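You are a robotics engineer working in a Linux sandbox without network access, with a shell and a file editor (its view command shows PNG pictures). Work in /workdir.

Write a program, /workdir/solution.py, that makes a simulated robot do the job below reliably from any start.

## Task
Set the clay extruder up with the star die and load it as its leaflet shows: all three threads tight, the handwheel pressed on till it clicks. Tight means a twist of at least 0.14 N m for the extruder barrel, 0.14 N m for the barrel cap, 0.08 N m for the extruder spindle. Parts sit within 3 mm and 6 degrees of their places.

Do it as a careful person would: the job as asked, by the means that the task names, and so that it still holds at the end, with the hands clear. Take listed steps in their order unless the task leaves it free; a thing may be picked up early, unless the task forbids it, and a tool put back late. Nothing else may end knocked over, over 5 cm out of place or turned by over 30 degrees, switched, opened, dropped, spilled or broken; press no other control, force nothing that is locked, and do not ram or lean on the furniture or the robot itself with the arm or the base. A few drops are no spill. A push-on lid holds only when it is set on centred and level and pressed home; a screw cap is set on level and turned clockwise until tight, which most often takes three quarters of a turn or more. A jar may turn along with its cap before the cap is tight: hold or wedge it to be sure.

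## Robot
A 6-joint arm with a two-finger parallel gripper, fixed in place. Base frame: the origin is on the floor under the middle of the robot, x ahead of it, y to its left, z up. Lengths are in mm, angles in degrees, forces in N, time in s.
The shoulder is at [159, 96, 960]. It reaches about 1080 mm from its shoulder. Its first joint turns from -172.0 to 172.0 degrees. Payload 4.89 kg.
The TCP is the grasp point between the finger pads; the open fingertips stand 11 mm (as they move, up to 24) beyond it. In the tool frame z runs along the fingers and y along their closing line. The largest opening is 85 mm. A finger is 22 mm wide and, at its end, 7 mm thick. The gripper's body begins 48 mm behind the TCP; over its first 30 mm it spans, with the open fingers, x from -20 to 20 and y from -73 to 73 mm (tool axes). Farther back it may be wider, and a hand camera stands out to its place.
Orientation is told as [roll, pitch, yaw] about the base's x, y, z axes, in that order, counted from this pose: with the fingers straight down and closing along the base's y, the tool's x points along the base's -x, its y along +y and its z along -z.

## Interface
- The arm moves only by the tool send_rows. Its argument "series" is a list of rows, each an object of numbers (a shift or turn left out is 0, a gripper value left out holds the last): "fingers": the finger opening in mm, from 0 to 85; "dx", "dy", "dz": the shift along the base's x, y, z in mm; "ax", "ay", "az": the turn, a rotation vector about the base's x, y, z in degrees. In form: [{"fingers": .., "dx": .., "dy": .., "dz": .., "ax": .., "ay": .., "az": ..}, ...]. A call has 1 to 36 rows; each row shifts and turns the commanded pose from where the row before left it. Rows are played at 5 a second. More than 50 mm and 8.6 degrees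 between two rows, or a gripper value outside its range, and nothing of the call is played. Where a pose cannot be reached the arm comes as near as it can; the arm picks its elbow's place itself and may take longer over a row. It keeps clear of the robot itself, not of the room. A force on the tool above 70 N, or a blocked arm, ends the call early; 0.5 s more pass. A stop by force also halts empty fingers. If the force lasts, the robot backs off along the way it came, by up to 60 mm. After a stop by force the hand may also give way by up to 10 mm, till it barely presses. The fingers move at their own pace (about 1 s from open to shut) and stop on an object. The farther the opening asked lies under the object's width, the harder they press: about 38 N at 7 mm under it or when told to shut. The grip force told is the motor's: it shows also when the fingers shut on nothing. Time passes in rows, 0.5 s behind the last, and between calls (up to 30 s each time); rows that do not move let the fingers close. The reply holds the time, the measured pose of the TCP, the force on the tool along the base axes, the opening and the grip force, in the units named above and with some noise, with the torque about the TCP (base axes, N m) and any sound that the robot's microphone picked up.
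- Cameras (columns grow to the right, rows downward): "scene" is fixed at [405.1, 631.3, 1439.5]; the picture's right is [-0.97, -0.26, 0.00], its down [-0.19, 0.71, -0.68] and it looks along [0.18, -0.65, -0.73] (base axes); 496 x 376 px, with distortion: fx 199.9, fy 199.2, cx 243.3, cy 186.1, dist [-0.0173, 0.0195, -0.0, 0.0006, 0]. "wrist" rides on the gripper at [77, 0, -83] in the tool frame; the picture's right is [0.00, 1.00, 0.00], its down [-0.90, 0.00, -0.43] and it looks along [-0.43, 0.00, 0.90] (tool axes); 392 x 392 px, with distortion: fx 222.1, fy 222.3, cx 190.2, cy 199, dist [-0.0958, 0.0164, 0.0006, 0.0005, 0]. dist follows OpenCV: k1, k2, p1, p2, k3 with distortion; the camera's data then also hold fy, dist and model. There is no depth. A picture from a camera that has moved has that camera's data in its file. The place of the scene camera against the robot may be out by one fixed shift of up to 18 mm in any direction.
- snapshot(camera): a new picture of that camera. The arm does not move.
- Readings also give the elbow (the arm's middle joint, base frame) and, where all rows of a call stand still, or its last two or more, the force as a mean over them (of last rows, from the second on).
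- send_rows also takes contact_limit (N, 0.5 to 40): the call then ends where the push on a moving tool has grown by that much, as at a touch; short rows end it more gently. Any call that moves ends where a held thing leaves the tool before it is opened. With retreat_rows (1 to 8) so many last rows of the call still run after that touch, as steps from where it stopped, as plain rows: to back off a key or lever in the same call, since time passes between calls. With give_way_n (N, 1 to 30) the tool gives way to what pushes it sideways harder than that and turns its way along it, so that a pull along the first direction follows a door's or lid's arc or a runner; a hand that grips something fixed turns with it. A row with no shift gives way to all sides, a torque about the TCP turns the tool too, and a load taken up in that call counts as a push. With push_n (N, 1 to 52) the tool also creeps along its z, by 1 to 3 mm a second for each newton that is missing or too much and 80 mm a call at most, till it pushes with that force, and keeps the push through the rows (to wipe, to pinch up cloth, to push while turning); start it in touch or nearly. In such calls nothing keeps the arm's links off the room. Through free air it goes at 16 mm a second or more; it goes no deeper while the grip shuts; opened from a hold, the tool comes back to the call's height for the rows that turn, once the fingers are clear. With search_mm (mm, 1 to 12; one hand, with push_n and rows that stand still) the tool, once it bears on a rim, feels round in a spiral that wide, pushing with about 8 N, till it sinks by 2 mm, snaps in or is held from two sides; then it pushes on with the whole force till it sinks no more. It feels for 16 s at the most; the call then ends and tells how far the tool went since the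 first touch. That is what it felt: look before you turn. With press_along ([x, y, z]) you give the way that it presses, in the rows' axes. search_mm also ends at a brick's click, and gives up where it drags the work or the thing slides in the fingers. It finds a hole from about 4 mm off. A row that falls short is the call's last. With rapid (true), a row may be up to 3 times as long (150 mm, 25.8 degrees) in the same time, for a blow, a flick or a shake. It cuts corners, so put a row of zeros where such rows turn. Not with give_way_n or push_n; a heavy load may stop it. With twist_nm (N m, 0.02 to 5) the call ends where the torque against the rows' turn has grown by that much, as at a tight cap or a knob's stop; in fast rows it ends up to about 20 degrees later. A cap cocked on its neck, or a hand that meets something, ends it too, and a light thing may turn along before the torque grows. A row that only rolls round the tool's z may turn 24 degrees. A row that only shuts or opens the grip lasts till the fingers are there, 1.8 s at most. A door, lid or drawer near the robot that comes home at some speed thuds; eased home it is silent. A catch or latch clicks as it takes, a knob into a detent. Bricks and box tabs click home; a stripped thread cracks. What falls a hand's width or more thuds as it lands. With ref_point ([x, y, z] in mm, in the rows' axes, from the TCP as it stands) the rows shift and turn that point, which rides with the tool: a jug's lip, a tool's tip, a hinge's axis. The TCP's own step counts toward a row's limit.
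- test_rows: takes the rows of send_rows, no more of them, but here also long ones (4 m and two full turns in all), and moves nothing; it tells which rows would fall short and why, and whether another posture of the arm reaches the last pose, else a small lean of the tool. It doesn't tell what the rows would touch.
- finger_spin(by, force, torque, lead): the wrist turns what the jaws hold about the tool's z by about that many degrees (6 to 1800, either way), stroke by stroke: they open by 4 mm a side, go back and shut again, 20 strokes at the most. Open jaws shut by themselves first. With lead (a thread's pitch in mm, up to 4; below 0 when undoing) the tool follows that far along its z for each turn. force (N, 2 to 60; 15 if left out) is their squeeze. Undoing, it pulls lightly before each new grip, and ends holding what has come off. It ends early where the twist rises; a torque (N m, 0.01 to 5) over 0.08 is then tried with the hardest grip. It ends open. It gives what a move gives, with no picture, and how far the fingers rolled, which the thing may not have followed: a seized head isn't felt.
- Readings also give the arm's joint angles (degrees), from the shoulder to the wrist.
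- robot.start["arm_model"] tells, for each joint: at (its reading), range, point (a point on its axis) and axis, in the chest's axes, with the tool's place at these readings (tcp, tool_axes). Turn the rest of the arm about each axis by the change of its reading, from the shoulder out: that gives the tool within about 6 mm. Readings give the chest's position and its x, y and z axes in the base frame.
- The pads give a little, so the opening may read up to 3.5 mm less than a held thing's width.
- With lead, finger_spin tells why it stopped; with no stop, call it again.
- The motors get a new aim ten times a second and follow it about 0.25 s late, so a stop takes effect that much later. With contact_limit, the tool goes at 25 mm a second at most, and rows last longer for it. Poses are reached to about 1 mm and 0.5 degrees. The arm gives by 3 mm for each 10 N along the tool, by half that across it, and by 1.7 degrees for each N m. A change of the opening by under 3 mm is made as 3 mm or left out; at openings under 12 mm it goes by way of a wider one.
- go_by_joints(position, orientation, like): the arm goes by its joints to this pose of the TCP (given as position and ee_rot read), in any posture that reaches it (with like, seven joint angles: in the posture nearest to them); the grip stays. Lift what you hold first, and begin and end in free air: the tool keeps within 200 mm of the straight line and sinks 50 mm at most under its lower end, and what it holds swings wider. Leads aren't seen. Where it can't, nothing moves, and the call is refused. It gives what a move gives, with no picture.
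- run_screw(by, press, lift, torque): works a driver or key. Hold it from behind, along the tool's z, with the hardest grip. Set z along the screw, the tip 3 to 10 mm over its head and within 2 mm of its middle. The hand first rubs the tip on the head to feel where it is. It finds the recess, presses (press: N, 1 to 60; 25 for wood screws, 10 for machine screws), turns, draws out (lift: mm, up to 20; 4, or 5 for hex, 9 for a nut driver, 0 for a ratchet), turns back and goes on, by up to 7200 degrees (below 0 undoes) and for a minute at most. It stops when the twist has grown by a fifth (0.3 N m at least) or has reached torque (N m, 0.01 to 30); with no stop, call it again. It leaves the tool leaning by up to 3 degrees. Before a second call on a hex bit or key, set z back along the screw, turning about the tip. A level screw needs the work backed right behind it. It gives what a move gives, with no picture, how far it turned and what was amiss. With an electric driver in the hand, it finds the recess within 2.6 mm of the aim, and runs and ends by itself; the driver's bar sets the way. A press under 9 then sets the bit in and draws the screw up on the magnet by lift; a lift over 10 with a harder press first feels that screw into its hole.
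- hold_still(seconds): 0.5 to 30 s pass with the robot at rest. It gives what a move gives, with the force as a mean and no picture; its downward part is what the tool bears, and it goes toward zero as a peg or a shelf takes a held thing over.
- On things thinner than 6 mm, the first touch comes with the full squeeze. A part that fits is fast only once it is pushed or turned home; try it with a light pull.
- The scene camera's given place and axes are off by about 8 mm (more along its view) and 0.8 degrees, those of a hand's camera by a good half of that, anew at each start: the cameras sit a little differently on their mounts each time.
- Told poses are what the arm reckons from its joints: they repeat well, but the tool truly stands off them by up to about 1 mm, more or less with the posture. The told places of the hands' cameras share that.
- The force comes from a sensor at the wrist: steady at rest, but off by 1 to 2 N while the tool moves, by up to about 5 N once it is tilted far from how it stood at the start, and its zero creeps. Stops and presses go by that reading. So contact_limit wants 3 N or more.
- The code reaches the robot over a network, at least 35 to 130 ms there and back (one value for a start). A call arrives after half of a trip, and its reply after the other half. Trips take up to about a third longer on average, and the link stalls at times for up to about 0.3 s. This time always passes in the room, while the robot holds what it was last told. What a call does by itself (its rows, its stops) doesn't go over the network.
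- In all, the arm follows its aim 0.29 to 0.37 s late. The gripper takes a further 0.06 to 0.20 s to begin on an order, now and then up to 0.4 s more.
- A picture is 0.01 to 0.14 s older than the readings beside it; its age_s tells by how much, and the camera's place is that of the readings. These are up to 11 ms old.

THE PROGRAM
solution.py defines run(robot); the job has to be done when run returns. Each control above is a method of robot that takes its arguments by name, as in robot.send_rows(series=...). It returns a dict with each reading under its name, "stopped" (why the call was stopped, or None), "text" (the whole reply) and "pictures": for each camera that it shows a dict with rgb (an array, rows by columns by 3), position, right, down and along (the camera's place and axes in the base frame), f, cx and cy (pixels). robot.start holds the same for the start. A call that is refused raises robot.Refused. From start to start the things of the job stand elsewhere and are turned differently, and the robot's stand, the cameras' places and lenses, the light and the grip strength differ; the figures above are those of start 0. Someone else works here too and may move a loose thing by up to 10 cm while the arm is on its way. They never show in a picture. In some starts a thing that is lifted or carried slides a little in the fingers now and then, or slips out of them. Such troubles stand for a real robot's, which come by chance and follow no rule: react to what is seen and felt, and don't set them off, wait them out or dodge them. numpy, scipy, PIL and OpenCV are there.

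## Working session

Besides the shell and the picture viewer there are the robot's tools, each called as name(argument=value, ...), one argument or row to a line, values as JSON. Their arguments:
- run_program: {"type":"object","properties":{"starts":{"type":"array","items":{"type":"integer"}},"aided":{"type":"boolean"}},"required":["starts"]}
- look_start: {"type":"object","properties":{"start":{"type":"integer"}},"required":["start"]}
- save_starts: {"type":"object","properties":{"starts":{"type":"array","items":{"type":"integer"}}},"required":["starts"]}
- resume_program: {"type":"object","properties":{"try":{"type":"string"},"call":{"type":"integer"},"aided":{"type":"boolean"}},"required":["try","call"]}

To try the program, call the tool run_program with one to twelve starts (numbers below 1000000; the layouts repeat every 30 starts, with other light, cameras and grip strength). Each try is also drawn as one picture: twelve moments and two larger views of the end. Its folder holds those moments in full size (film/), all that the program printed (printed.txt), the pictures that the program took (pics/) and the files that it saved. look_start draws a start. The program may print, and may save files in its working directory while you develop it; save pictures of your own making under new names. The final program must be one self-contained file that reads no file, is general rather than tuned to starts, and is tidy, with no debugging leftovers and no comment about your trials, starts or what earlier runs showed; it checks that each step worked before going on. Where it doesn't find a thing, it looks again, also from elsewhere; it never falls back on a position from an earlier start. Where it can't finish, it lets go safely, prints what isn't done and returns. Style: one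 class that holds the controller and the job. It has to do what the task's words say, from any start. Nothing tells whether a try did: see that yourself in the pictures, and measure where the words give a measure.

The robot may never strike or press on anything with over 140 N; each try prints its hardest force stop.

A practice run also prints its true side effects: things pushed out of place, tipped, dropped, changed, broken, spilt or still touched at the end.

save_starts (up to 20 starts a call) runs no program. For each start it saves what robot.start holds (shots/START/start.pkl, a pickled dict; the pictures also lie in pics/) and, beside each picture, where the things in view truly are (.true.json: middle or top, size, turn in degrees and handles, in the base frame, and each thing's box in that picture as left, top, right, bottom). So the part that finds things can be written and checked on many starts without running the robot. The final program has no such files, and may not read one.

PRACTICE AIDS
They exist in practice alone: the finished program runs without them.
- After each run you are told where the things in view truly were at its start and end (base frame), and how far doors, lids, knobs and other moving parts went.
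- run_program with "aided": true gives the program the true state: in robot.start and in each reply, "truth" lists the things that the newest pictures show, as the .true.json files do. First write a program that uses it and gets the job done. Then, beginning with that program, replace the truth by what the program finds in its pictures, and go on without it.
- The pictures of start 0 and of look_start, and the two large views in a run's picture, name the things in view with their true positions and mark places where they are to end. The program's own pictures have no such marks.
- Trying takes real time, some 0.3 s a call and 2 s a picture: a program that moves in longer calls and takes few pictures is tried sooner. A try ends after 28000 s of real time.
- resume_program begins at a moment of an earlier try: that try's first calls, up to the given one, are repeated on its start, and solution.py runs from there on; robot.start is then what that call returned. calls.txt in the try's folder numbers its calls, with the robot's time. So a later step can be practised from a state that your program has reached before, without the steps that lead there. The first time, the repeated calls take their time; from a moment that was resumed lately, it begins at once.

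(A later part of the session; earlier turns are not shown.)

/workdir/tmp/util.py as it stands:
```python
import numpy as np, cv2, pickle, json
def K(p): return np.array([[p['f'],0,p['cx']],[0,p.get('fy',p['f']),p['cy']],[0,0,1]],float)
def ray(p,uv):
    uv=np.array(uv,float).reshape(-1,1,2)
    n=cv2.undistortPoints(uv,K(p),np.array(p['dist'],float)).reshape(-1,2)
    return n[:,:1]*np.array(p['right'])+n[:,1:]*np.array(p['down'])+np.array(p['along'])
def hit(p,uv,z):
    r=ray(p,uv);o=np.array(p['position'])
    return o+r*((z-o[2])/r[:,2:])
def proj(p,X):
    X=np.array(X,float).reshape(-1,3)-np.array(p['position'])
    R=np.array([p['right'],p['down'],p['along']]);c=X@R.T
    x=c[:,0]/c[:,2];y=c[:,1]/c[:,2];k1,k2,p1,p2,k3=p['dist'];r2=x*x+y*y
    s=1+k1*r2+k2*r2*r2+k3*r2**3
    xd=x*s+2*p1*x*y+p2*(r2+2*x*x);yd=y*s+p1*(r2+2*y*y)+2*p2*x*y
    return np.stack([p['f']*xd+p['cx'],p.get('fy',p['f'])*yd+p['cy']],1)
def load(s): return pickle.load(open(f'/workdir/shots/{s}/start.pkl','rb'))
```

View /workdir/tmp/a.png

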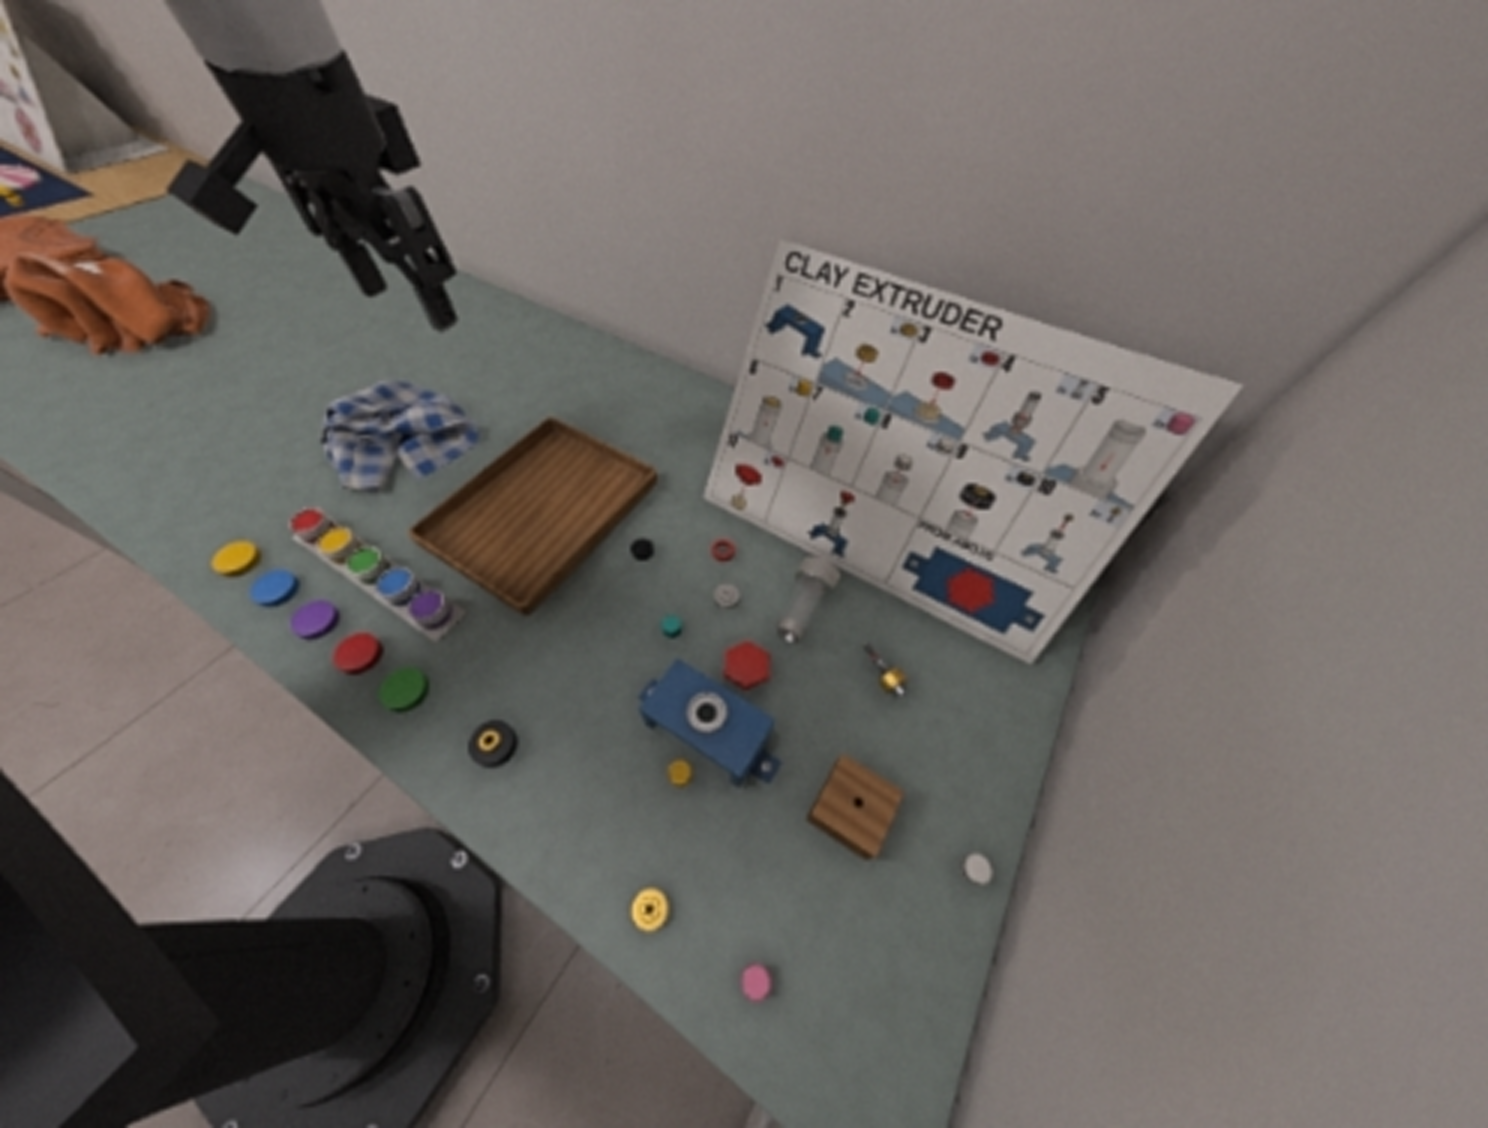

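```bash
cd /workdir/tmp; python3 -c "
from util import *
p=load(4)['pictures']['scene']
B=hit(p,[(707/3,497/3),(1035/3,662/3)],740);print(B)
o=np.array(p['position'])
for uv,y in [((781/3,243/3),B[0,1]),((1243/3,385/3),B[1,1])]:
    r=ray(p,[uv])[0];print(o+r*(y-o[1])/r[1])
print(hit(p,[(707/3,712/3)],790),hit(p,[(858/3,802/3)],776))
for s in range(30):
    d=load(s);t=json.load(open(f'../shots/{s}/pics/000_scene.true.json'))['things']+json.load(open(f'../shots/{s}/pics/000_wrist.true.json'))['things']
    D={x['name']:x for x in t}
    print(s,[ (k,D[k]['centre'][:2],D[k].get('yaw')) for k in ['spindle block','hair die','ribbon die','green lid','red lid','wooden tray'] if k in D])
names=set()
for s in range(30):
    for x in json.load(open(f'../shots/{s}/pics/000_scene.true.json'))['things']+json.load(open(f'../shots/{s}/pics/000_wrist.true.json'))['things']:
        names.add((x['name'],tuple(x.get('size',())),x.get('tilt'),tuple(x.get('foot_top_z',()))))
for n in sorted(names): print(n)
"
```

```text
[[ 802.9486908  -212.84539565  740.        ]
 [ 791.77234142 -644.12361277  740.        ]]
[ 965.37742166 -212.84539565  999.80861944]
[ 923.42111033 -644.12361277 1012.30876903]
[[ 545.06010094 -384.62860925  790.        ]] [[ 551.3574459  -536.50675087  776.        ]]
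0 []
1 [('green lid', [547.0, 163.0], -45.0), ('red lid', [495.0, 215.0], -45.0), ('wooden tray', [687.0, 376.0], -45.0)]
2 []
3 []
4 [('hair die', [672.0, -215.0], -90.0), ('red lid', [402.0, -48.0], -90.0), ('wooden tray', [652.0, -70.0], -90.0)]
5 [('hair die', [663.0, 359.0], -45.0), ('ribbon die', [747.0, 274.0], -45.0), ('green lid', [405.0, 234.0], -45.0), ('red lid', [354.0, 286.0], -45.0), ('wooden tray', [546.0, 447.0], -45.0)]
6 [('hair die', [592.0, 359.0], -45.0), ('green lid', [334.0, 234.0], -45.0), ('red lid', [283.0, 286.0], -45.0), ('wooden tray', [475.0, 447.0], -45.0)]
7 [('spindle block', [846.0, -2.0], -45.0), ('ribbon die', [783.0, 238.0], -45.0), ('green lid', [441.0, 199.0], -45.0), ('red lid', [389.0, 250.0], -45.0)]
8 [('green lid', [511.0, 199.0], -45.0), ('red lid', [460.0, 250.0], -45.0)]
9 [('green lid', [511.0, 199.0], -45.0), ('red lid', [460.0, 250.0], -45.0), ('wooden tray', [652.0, 412.0], -45.0)]
10 [('spindle block', [811.0, 33.0], -45.0), ('green lid', [405.0, 234.0], -45.0)]
11 [('spindle block', [550.0, 597.0], 0.0), ('green lid', [121.0, 452.0], 0.0)]
12 [('spindle block', [550.0, 497.0], 0.0)]
13 [('red lid', [318.0, 250.0], -45.0), ('wooden tray', [510.0, 412.0], -45.0)]
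14 [('spindle block', [650.0, 497.0], 0.0), ('hair die', [315.0, 622.0], 0.0), ('ribbon die', [435.0, 622.0], 0.0), ('green lid', [221.0, 352.0], 0.0), ('red lid', [148.0, 352.0], 0.0)]
15 []
16 [('hair die', [627.0, 252.0], -45.0), ('red lid', [318.0, 180.0], -45.0), ('wooden tray', [511.0, 341.0], -45.0)]
17 [('spindle block', [846.0, -73.0], -45.0), ('ribbon die', [783.0, 168.0], -45.0), ('green lid', [441.0, 128.0], -45.0), ('red lid', [389.0, 180.0], -45.0)]
18 [('spindle block', [550.0, 497.0], 0.0), ('hair die', [215.0, 622.0], 0.0), ('ribbon die', [335.0, 622.0], 0.0), ('green lid', [121.0, 352.0], 0.0)]
19 [('hair die', [672.0, -315.0], -90.0), ('green lid', [402.0, -221.0], -90.0), ('red lid', [402.0, -148.0], -90.0), ('wooden tray', [652.0, -170.0], -90.0)]
20 [('hair die', [769.0, 394.0], -45.0), ('ribbon die', [853.0, 309.0], -45.0), ('green lid', [511.0, 269.0], -45.0), ('red lid', [460.0, 321.0], -45.0)]
21 []
22 [('green lid', [371.0, 252.0], 0.0)]
23 []
24 [('green lid', [511.0, 199.0], -45.0), ('red lid', [460.0, 250.0], -45.0), ('wooden tray', [652.0, 412.0], -45.0)]
25 []
26 [('green lid', [476.0, 163.0], -45.0), ('red lid', [424.0, 215.0], -45.0), ('wooden tray', [617.0, 376.0], -45.0)]
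27 [('spindle block', [846.0, -73.0], -45.0), ('ribbon die', [783.0, 168.0], -45.0), ('green lid', [441.0, 128.0], -45.0)]
28 [('green lid', [334.0, 163.0], -45.0), ('red lid', [283.0, 215.0], -45.0), ('wooden tray', [475.0, 376.0], -45.0)]
29 [('hair die', [627.0, 252.0], -45.0), ('ribbon die', [712.0, 168.0], -45.0), ('green lid', [370.0, 128.0], -45.0), ('red lid', [318.0, 180.0], -45.0), ('wooden tray', [511.0, 341.0], -45.0)]
('barrel cap', (42.0, 42.0, 20.0), 0, (740.0, 760.0))
('blue lid', (43.0, 43.0, 12.0), 0, (740.0, 752.0))
('clay tub strip', (256.0, 44.0, 30.0), 0, (740.0, 770.0))
('extruder barrel', (46.0, 46.0, 90.0), 96, (726.0, 795.0))
('extruder barrel', (46.0, 46.0, 90.0), 96, (732.0, 789.0))
('extruder barrel', (46.0, 46.0, 90.0), 96, (733.0, 788.0))
('extruder spindle', (26.0, 26.0, 63.0), 90, (740.0, 766.0))
('green lid', (43.0, 43.0, 12.0), 0, (740.0, 752.0))
('hair die', (28.0, 28.0, 13.0), 0, (740.0, 753.0))
('nylon seal', (28.0, 28.0, 9.0), 0, (740.0, 749.0))
('pink clay log', (21.0, 21.0, 16.0), 0, (740.0, 756.0))
('purple lid', (43.0, 43.0, 12.0), 0, (740.0, 752.0))
('red handwheel', (54.0, 48.0, 21.0), 0, (740.0, 761.0))
('red lid', (43.0, 43.0, 12.0), 0, (740.0, 752.0))
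('ribbon die', (28.0, 28.0, 13.0), 0, (740.0, 753.0))
('spindle block', (60.0, 60.0, 37.0), 0, (740.0, 777.0))
('star die', (28.0, 28.0, 13.0), 0, (740.0, 753.0))
('tea towel', (), None, ())
('teal clay log', (21.0, 21.0, 16.0), 0, (740.0, 756.0))
('white piston', (22.0, 22.0, 14.0), 0, (740.0, 754.0))
('wooden tray', (190.0, 245.0, 25.0), 0, (740.0, 765.0))
('yellow clay log', (21.0, 21.0, 16.0), 0, (740.0, 756.0))
```

```bash
cd /workdir; cat > tmp/base.py <<'E'
import numpy as np, cv2, pickle, json
from scipy.spatial.transform import Rotation as Rot
R0=np.diag([-1.,1,-1])
CAM=np.array([77.,0,-83])
def Rof(e): return Rot.from_euler('xyz',e,degrees=True).as_matrix()@R0
def rv(v): return Rot.from_rotvec(np.array(v,float),degrees=True).as_matrix()
class Arm:
    def __init__(s,robot):
        s.r=robot; s.last=robot.start; s.n=0
    @property
    def p(s): return np.array(s.last['position'],float)
    @property
    def R(s): return Rof(s.last['ee_rot'])
    def show(s,tag=''):
        l=s.last
        print(tag,'t',l['time_s'],'p',l['position'],'e',l['ee_rot'],'F',l['force'],'T',l['torque'],'w',l['width'],'g',l['grip_force'],'stop',l['stopped'],'j',l['joint angles'])
    def send(s,rows,**k):
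        s.last=s.r.send_rows(series=rows,**k); return s.last
    def rows(s,p=None,R=None,step=45,astep=8,fingers=None):
        d=np.zeros(3) if p is None else np.array(p,float)-s.p
        a=np.zeros(3) if R is None else Rot.from_matrix(R@s.R.T).as_rotvec(degrees=True)
        n=int(max(1,np.ceil(np.linalg.norm(d)/step),np.ceil(np.linalg.norm(a)/astep)))
        row=dict(zip(['dx','dy','dz','ax','ay','az'],[float(v) for v in np.r_[d,a]/n]))
        if fingers is not None: row['fingers']=fingers
        return [dict(row) for _ in range(n)]
    def go(s,p=None,R=None,step=45,astep=8,fingers=None,still=1,**k):
        rows=s.rows(p,R,step,astep,fingers)+[{}]*still
        while rows:
            s.send(rows[:36],**k); rows=rows[36:]
            if s.last['stopped']: break
        return s.last
    def grip(s,w): return s.send([{'fingers':w}])
    def snap(s,name,cam='wrist'):
        r=s.r.snapshot(camera=cam)
        p=dict(r['pictures'][cam]); p['state']={k:v for k,v in r.items() if k!='pictures'}
        pickle.dump(p,open(name+'.pkl','wb'))
        return p
    def campose(s,target,dist,yaw,pitch,px=(190,140)):
        R=rv([0,0,yaw])@rv([0,-pitch,0])@R0
        d=np.array([0,1.,0])*(px[0]-190)/222+np.array([-.9,0,-.432])*(px[1]-199)/222+np.array([-.432,0,.902])
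        d=R@d/np.linalg.norm(d)
        return np.array(target)-d*dist-R@CAM,R
E
cat tmp/base.py > solution.py; cat >> solution.py <<'E'
def run(robot):
    a=Arm(robot)
    a.go([560,-400,1050]); a.show()
    print(a.last['text']); print(a.last.keys(), a.last['pictures'].keys())
    for i,v in enumerate([0.78,0.47,0.2]):
        for j,y in enumerate([-280,-380,-480,-570] if i!=1 else [-570,-480,-380,-280]):
            t=np.array([797+143*v,y,740+265*v])
            p,R=a.campose(t,185,0,28 if i<2 else 22)
            a.go(p,R); a.show(f'L{i}{j}'); a.snap(f'L{i}{j}')
    a.go([600,-380,950],R0)
    T={'stand':[548,-385,790],'block':[550,-540,777],'die':[388,-444,753],'seal':[724,-296,749],'ribbon':[672,-335,753],'hair':[672,-215,753],'barrel':[707,-415,770],'spindle':[685,-520,755],'wheel':[611,-399,761],'piston':[561,-661,754],'cap':[413,-237,760],'teal':[607,-306,756]}
    for k,t in T.items():
        p,R=a.campose(t,190,0,-10,(190,160))
        a.go(p,R); a.show(k); a.snap(k)
E
```

```text
(no output)
```

run_program(
  starts=[4],
  aided=true,
)

```text
start 4: the program ran to its end; ended at 47 s after 50 calls; force stops 1, the hardest at 120 N; side effects: none; picture: runs/004_start4/film.png
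truly, at the start (base frame, mm): star die middle [388.0, -444.0, 746.0], turned 89.0 degrees; nylon seal middle [724.0, -296.0, 744.0], turned 117.0 degrees; pink clay log middle [394.0, -541.0, 748.0], turned 65.0 degrees; yellow clay log middle [488.0, -403.0, 748.0], turned 104.0 degrees; teal clay log middle [607.0, -306.0, 748.0], turned -116.0 degrees; white piston middle [561.0, -661.0, 747.0], turned -40.0 degrees; extruder barrel middle [707.0, -415.0, 760.0], turned -175.0 degrees; barrel cap middle [413.0, -237.0, 750.0], turned -124.0 degrees; extruder spindle middle [685.0, -520.0, 753.0], turned 62.0 degrees; red handwheel middle [611.0, -399.0, 750.0], turned 89.0 degrees; wooden tray middle [652.0, -70.0, 752.0], turned -90.0 degrees; clay tub strip middle [477.0, 25.0, 755.0], turned -90.0 degrees; hair die middle [672.0, -215.0, 746.0], turned -90.0 degrees; tea towel middle [631.0, 202.0, 756.0], its own corners [[636.0, 240.0, 741.0], [542.0, 145.0, 757.0], [600.0, 107.0, 741.0], [698.0, 286.0, 742.0]], 29% lying open; red lid middle [402.0, -48.0, 746.0], turned -90.0 degrees; purple lid middle [402.0, 25.0, 746.0], turned -90.0 degrees
truly, at the end (base frame, mm): star die middle [388.0, -444.0, 746.0], turned 89.0 degrees; nylon seal middle [724.0, -296.0, 744.0], turned 117.0 degrees; pink clay log middle [394.0, -541.0, 748.0], turned 65.0 degrees; yellow clay log middle [488.0, -403.0, 748.0], turned 104.0 degrees; teal clay log middle [607.0, -306.0, 748.0], turned -116.0 degrees; white piston middle [561.0, -661.0, 747.0], turned -40.0 degrees; extruder barrel middle [707.0, -415.0, 760.0], turned -175.0 degrees; barrel cap middle [413.0, -237.0, 750.0], turned -124.0 degrees; extruder spindle middle [685.0, -520.0, 753.0], turned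 62.0 degrees; red handwheel middle [611.0, -399.0, 750.0], turned 89.0 degrees; ribbon die middle [672.0, -335.0, 746.0], turned -90.0 degrees; hair die middle [672.0, -215.0, 746.0], turned -90.0 degrees; extruder leaflet middle [876.0, -440.0, 873.0], turned -90.0 degrees; wooden tray middle [652.0, -70.0, 752.0], turned -90.0 degrees; spindle block middle [547.0, -550.0, 758.0], turned -90.0 degrees; green lid middle [402.0, -121.0, 746.0], turned -90.0 degrees
 p [827.9, -480.2, 900.8] e [0.0, -21.8, 0.2] F [0.5, 0.4, 0.8] T [-0.01, 0.11, -0.02] w 85.2 g 0.1 stop None j [-44.6, 54.7, 0.0, 51.2, 121.7, 74.8, -42.7]
L23 t 20.8 p [828.2, -569.6, 900.4] e [-0.1, -22.3, -0.2] F [0.4, 0.7, 0.7] T [-0.05, 0.11, -0.04] w 85.2 g 0.0 stop None j [-48.8, 65.5, 0.0, 30.1, 110.9, 73.5, -46.4]
stand t 24.3 p [591.1, -385.9, 883.5] e [0.5, 10.4, 0.2] F [-0.3, -0.4, -0.1] T [0.03, -0.05, -0.02] w 85.2 g 0.1 stop None j [-45.1, 33.2, 0.0, 84.2, 109.8, 97.0, -44.8]
block t 26.2 p [592.4, -539.8, 871.2] e [-0.2, 9.9, 0.1] F [-0.2, 0.3, -0.2] T [-0.06, -0.03, -0.01] w 85.2 g 0.0 stop None j [-53.0, 46.4, 0.0, 63.5, 104.0, 98.0, -52.6]
die t 28.1 p [431.0, -442.7, 847.4] e [-0.2, 9.9, 0.1] F [0.2, -0.1, 0.0] T [-0.01, 0.03, -0.01] w 85.2 g 0.1 stop None j [-59.8, 26.0, 0.0, 103.3, 124.5, 98.6, -59.5]
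seal t 30.8 p [766.5, -296.4, 842.7] e [0.0, 9.9, -0.4] F [0.0, -0.3, -0.5] T [0.01, 0.0, -0.02] w 85.2 g 0.0 stop None j [-31.2, 50.3, 0.0, 60.0, 101.8, 95.1, -30.4]
ribbon t 32.1 p [714.5, -335.4, 847.2] e [0.4, 10.0, 0.1] F [0.0, 0.0, 0.0] T [-0.03, 0.01, -0.01] w 85.2 g 0.1 stop None j [-35.8, 45.7, 0.0, 67.9, 105.2, 95.5, -35.5]
hair t 33.7 p [715.0, -214.8, 846.5] e [-0.3, 10.2, 0.1] F [-0.3, -0.5, 0.0] T [0.05, -0.05, -0.02] w 85.2 g 0.1 stop None j [-27.6, 40.0, 0.0, 78.2, 109.2, 95.0, -27.3]
barrel t 35.6 p [749.8, -415.3, 864.2] e [0.2, 9.9, 0.1] F [0.2, -0.1, -0.2] T [-0.01, 0.03, -0.01] w 85.2 g 0.1 stop None j [-38.8, 55.2, 0.0, 47.4, 94.8, 96.0, -38.5]
spindle t 37.1 p [727.0, -519.6, 848.7] e [0.2, 9.9, 0.1] F [0.3, 0.1, -0.1] T [-0.04, 0.03, -0.01] w 85.2 g 0.1 stop None j [-45.1, 63.6, 0.0, 33.7, 90.1, 96.8, -44.8]
wheel t 39.0 p [654.4, -399.0, 855.3] e [-0.4, 10.1, 0.1] F [-0.2, -0.6, -0.5] T [0.06, -0.01, -0.02] w 85.2 g 0.0 stop None j [-42.2, 42.2, 0.0, 73.3, 108.3, 97.1, -41.9]
piston t 41.7 p [611.6, -634.4, 853.3] e [-2.8, 9.1, -0.2] F [0.9, 2.5, 1.1] T [-0.17, 0.05, 0.07] w 71.9 g 0.1 stop stopped in row 7: the force on the tool passed its limit at 120 N (the readings are from after the stop); the commanded pose is now the measured one j [-55.5, 59.0, 0.0, 43.1, 99.2, 99.1, -55.3]
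cap t 44.6 p [454.0, -235.0, 853.6] e [1.0, 10.3, 0.1] F [-0.1, 0.1, -0.4] T [-0.01, 0.0, -0.02] w 72.5 g 0.1 stop None j [-44.2, 13.0, 0.0, 120.2, 125.1, 96.5, -43.7]
teal t 46.5 p [650.1, -305.8, 850.1] e [0.3, 10.4, -0.1] F [-0.2, 0.1, 0.1] T [-0.05, -0.04, 0.0] w 72.5 g 0.1 stop None j [-36.8, 36.7, 0.0, 83.5, 111.7, 95.9, -36.2]
```

```bash
cd /workdir; ls runs/004_start4 runs/004_start4/pics | head -80; head -c 2500 runs/004_start4/printed.txt; head -20 runs/004_start4/calls.txt; cd tmp; cat > m.py <<'E'
import sys,pickle,cv2,numpy as np,os
def mont(ims,cols,out):
    h=max(i.shape[0] for i in ims);w=max(i.shape[1] for i in ims)
    rows=(len(ims)+cols-1)//cols
    M=np.zeros((h*rows,w*cols,3),np.uint8)
    for k,i in enumerate(ims): M[k//cols*h:k//cols*h+i.shape[0],k%cols*w:k%cols*w+i.shape[1]]=i
    cv2.imwrite(out,M)
if __name__=='__main__':
    d=sys.argv[1];sc=float(sys.argv[2]);cols=int(sys.argv[3]);ims=[]
    for n in sys.argv[4:]:
        p=pickle.load(open(f'{d}/{n}.pkl','rb'))
        im=cv2.resize(p['rgb'][:,:,::-1],None,fx=sc,fy=sc,interpolation=cv2.INTER_CUBIC)
        cv2.putText(im,n,(5,20),0,0.6,(0,0,255),2);ims.append(im)
    mont(ims,cols,'/workdir/tmp/a.png')
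E
python3 m.py ../runs/004_start4 1.3 3 L00 L01 L03 L13 L12 L10 L20 L21 L23
```

```text
runs/004_start4:
L00.pkl
L01.pkl
L02.pkl
L03.pkl
L10.pkl
L11.pkl
L12.pkl
L13.pkl
L20.pkl
L21.pkl
L22.pkl
L23.pkl
barrel.pkl
block.pkl
calls.txt
cap.pkl
die.pkl
film
film.png
hair.pkl
pics
piston.pkl
printed.txt
ribbon.pkl
seal.pkl
solution.py
spindle.pkl
stand.pkl
teal.pkl
wheel.pkl

runs/004_start4/pics:
000_scene.json
000_scene.png
000_wrist.json
000_wrist.png
004_wrist.json
004_wrist.png
006_wrist.json
006_wrist.png
008_wrist.json
008_wrist.png
010_wrist.json
010_wrist.png
013_wrist.json
013_wrist.png
015_wrist.json
015_wrist.png
017_wrist.json
017_wrist.png
019_wrist.json
019_wrist.png
022_wrist.json
022_wrist.png
024_wrist.json
024_wrist.png
026_wrist.json
026_wrist.png
028_wrist.json
028_wrist.png
032_wrist.json
032_wrist.png
034_wrist.json
034_wrist.png
036_wrist.json
036_wrist.png
039_wrist.json
039_wrist.png
041_wrist.json
041_wrist.png
044_wrist.json
044_wrist.png
046_wrist.json
046_wrist.png
048_wrist.json
048_wrist.png
051_wrist.json
051_wrist.png
053_wrist.json
 t 2.6 p [560.5, -400.2, 1050.4] e [0.0, 0.0, 0.0] F [0.1, 0.4, 0.0] T [-0.05, 0.01, 0.0] w 85.2 g 0.1 stop None j [-50.7, 19.3, 0.0, 80.8, 100.1, 90.0, -50.7]
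time_s: 2.6
position: [560.5, -400.2, 1050.4]
ee_rot: [0.0, 0.0, 0.0]
force: [0.1, 0.4, 0.0]
torque: [-0.05, 0.01, 0.0]
width: 85.2
grip_force: 0.1
joint angles: [-50.7, 19.3, 0.0, 80.8, 100.1, 90.0, -50.7]
elbow: [153.8, -104.9, 1361.0]
joints allow a turn about the tool's z of: [220.0, -120.0]
chest position: [-0.1, 0.0, 960.1]
chest axes: [[1.0, -0.0001, 0.0], [0.0001, 1.0, 0.0], [0.0, 0.0, 1.0]]
dict_keys(['stopped', 'text', 'time_s', 'position', 'ee_rot', 'force', 'torque', 'width', 'grip_force', 'joint angles', 'elbow', "joints allow a turn about the tool's z of", 'chest position', 'chest axes', 'truth', 'pictures']) dict_keys([])
L00 t 5.2 p [899.8, -279.7, 1053.0] e [0.0, -28.1, -0.1] F [0.1, 0.3, 0.9] T [0.01, 0.09, -0.02] w 85.2 g 0.1 stop None j [-31.0, 42.3, 0.0, 54.9, 121.8, 76.0, -27.8]
L01 t 6.8 p [899.2, -380.4, 1054.4] e [0.1, -28.2, -0.2] F [0.6, 0.4, 1.1] T [0.0, 0.18, -0.03] w 85.2 g 0.1 stop None j [-37.1, 49.6, 0.0, 41.4, 114.1, 73.5, -33.6]
L02 t 8.4 p [899.9, -479.8, 1053.3] e [0.0, -28.0, 0.3] F [0.0, 0.8, 1.2] T [-0.05, 0.1, -0.05] w 85.2 g 0.1 stop None j [-42.3, 65.6, 0.0, 10.3, 97.3, 71.5, -39.1]
L03 t 9.3 p [898.9, -489.3, 1052.6] e [-0.2, -28.1, 0.3] F [0.4, 0.1, 0.8] T [0.02, 0.11, -0.01] w 85.2 g 0.0 stop None j [-42.8, 69.7, 0.0, 2.2, 93.2, 71.4, -39.5]
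L10 t 10.8 p [854.7, -569.7, 972.4] e [0.0, -28.0, -0.1] F [0.2, 0.5, 0.6] T [-0.01, 0.08, -0.03] w 85.2 g 0.0 stop None j [-48.5, 67.4, 0.0, 18.2, 105.1, 69.5, -44.9]
L11 t 12.1 p [856.0, -479.3, 971.4] e [-0.1, -27.9, -0.1] F [0.2, 0.0, 0.8] T [0.04, 0.09, -0.01] w 85.2 g 0.1 stop None j [-44.3, 53.7, 0.0, 45.5, 120.0, 71.0, -40.7]
L12 t 13.6 p [855.1, -380.2, 971.9] e [-0.1, -27.9, -0.1] F [0.2, 0.1, 1.1] T [0.03, 0.11, 0.0] w 85.2 g 0.0 stop None j [-39.0, 45.1, 0.0, 61.6, 129.2, 73.0, -35.4]
L13 t 15.1 p [855.5, -280.1, 971.1] e [-0.1, -27.9, 0.4] F [0.1, 0.0, 1.7] T [0.03, 0.13, -0.02] w 85.2 g 0.0 stop None j [-32.8, 39.3, 0.0, 72.3, 135.5, 75.2, -30.0]
L20 t 16.4 p [827.9, -279.7, 900.8] e [0.3, -22.2, -0.4] F [0.0, 0.4, 1.3] T [-0.02, 0.09, -0.04] w 85.2 g 0.0 stop None j [-33.1, 41.3, 0.0, 77.1, 137.2, 77.9, -30.7]
L21 t 18.0 p [827.6, -380.4, 900.6] e [0.0, -21.8, 0.2] F [0.4, 0.8, 0.9] T [-0.08, 0.11, -0.05] w 85.2 g 0.0 stop None j [-39.2, 46.9, 0.0, 66.4, 130.4, 76.4, -37.4]
L22 t 19.5 p [827.9, -480.2,1 2.6 s send_rows
2 5.2 s send_rows
3 5.3 s snapshot
4 6.8 s send_rows
5 6.8 s snapshot
6 8.4 s send_rows
7 8.4 s snapshot
8 9.3 s send_rows
9 9.4 s snapshot
10 10.8 s send_rows
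11 10.8 s snapshot
12 12.1 s send_rows
13 12.2 s snapshot
14 13.6 s send_rows
15 13.7 s snapshot
16 15.1 s send_rows
17 15.2 s snapshot
18 16.4 s send_rows
19 16.5 s snapshot
20 18.0 s send_rows
```

View /workdir/tmp/a.png

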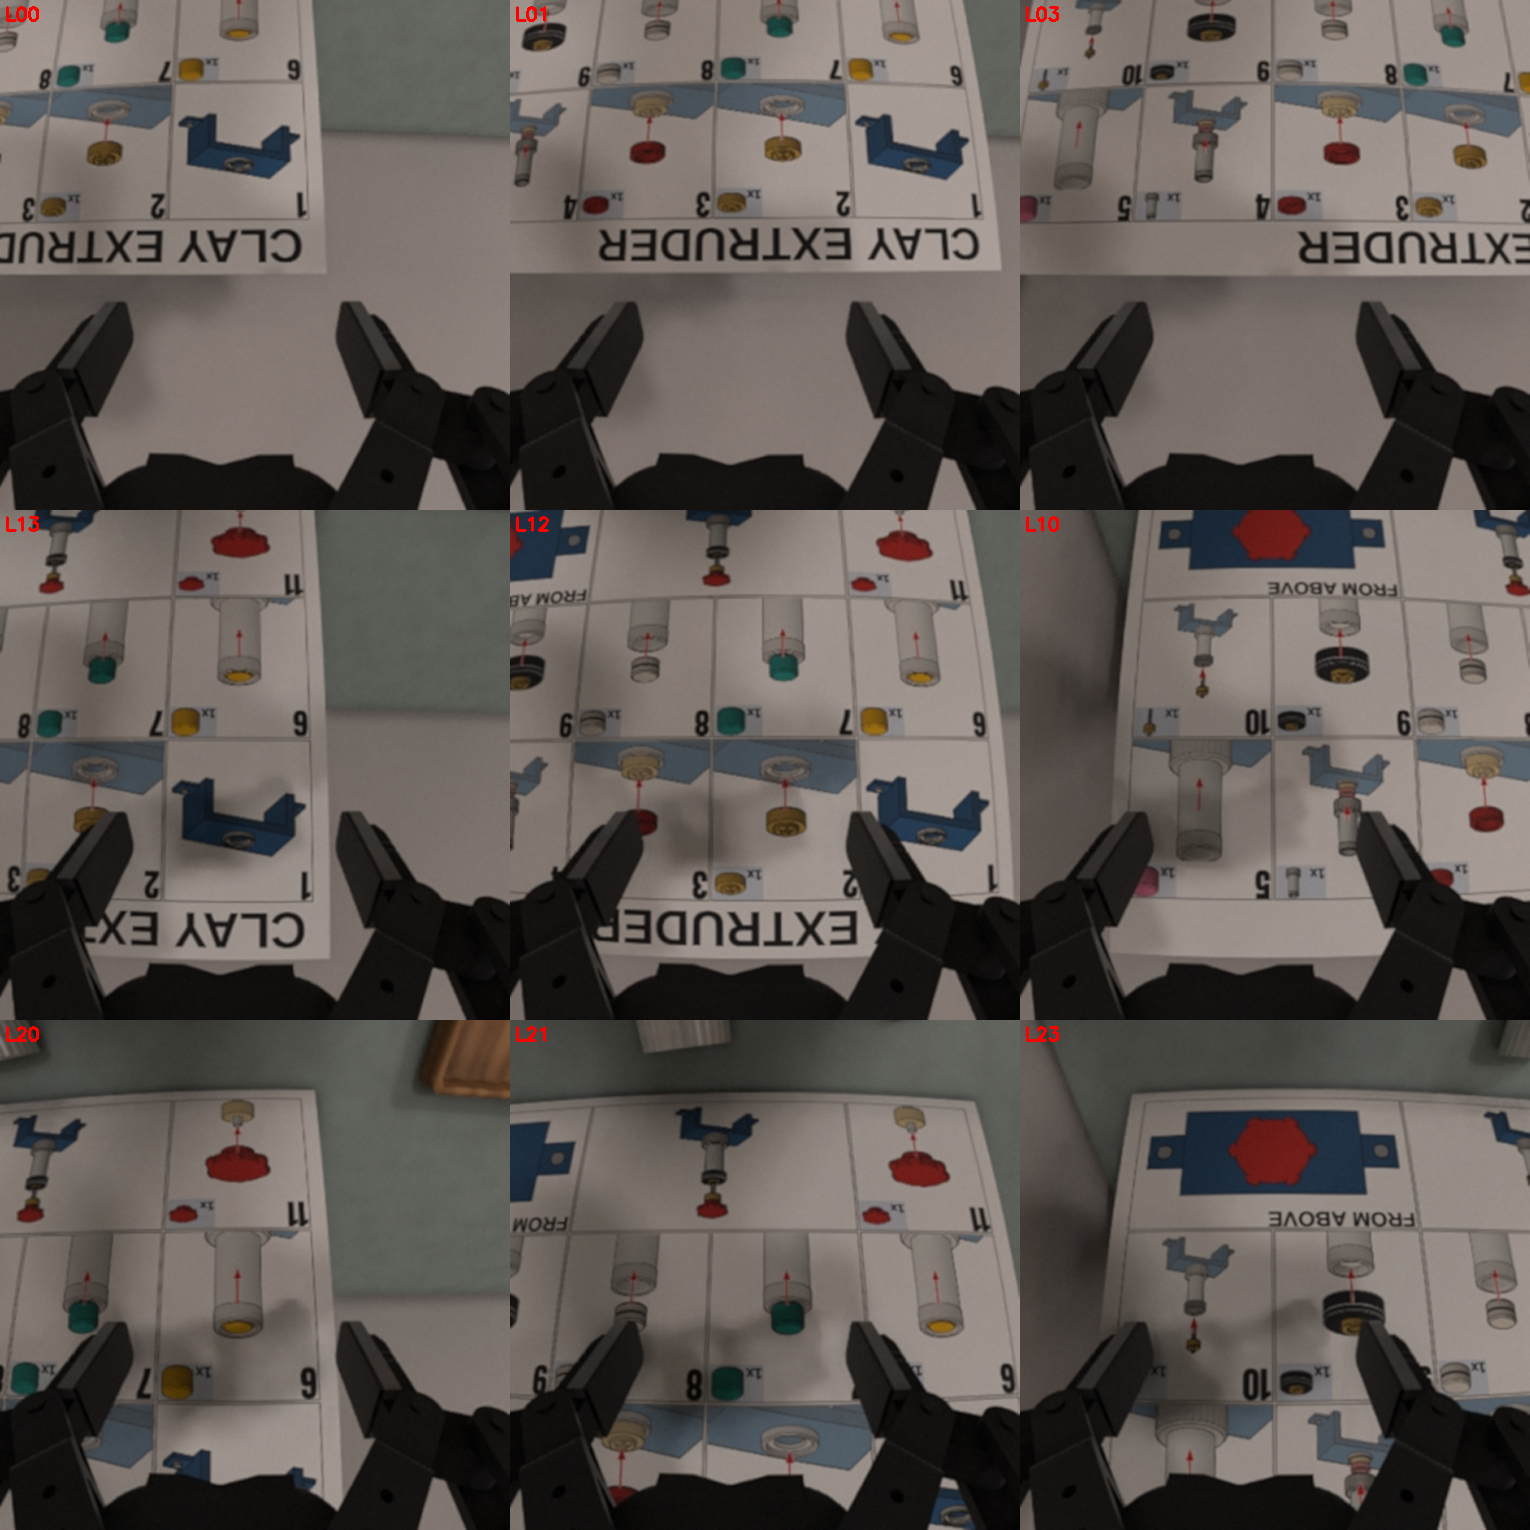

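```bash
cd /workdir/tmp; cat > z.py <<'E'
from m import *
d='../runs/004_start4'
def c(n,x,y,w=60,sc=3.2):
    p=pickle.load(open(f'{d}/{n}.pkl','rb'))
    im=cv2.getRectSubPix(np.ascontiguousarray(p['rgb'][:,:,::-1]),(2*w,2*w),(x,y))
    im=np.clip(im*1.4,0,255).astype(np.uint8)
    return cv2.resize(im[::-1,::-1],None,fx=sc,fy=sc,interpolation=cv2.INTER_CUBIC)
mont([c('L12',210,235),c('L11',215,235),c('L10',250,235),c('L10',140,235),c('L21',213,220),c('L22',215,220),c('L23',255,220),c('L23',135,220),c('L20',183,105),c('L21',160,110),c('L23',195,110),c('L12',100,125)],4,'a.png')
E
python3 z.py; cp a.png b.png; python3 m.py ../runs/004_start4 1.0 4 stand block die seal ribbon hair barrel spindle wheel piston cap teal
```

```text
(no output)
```

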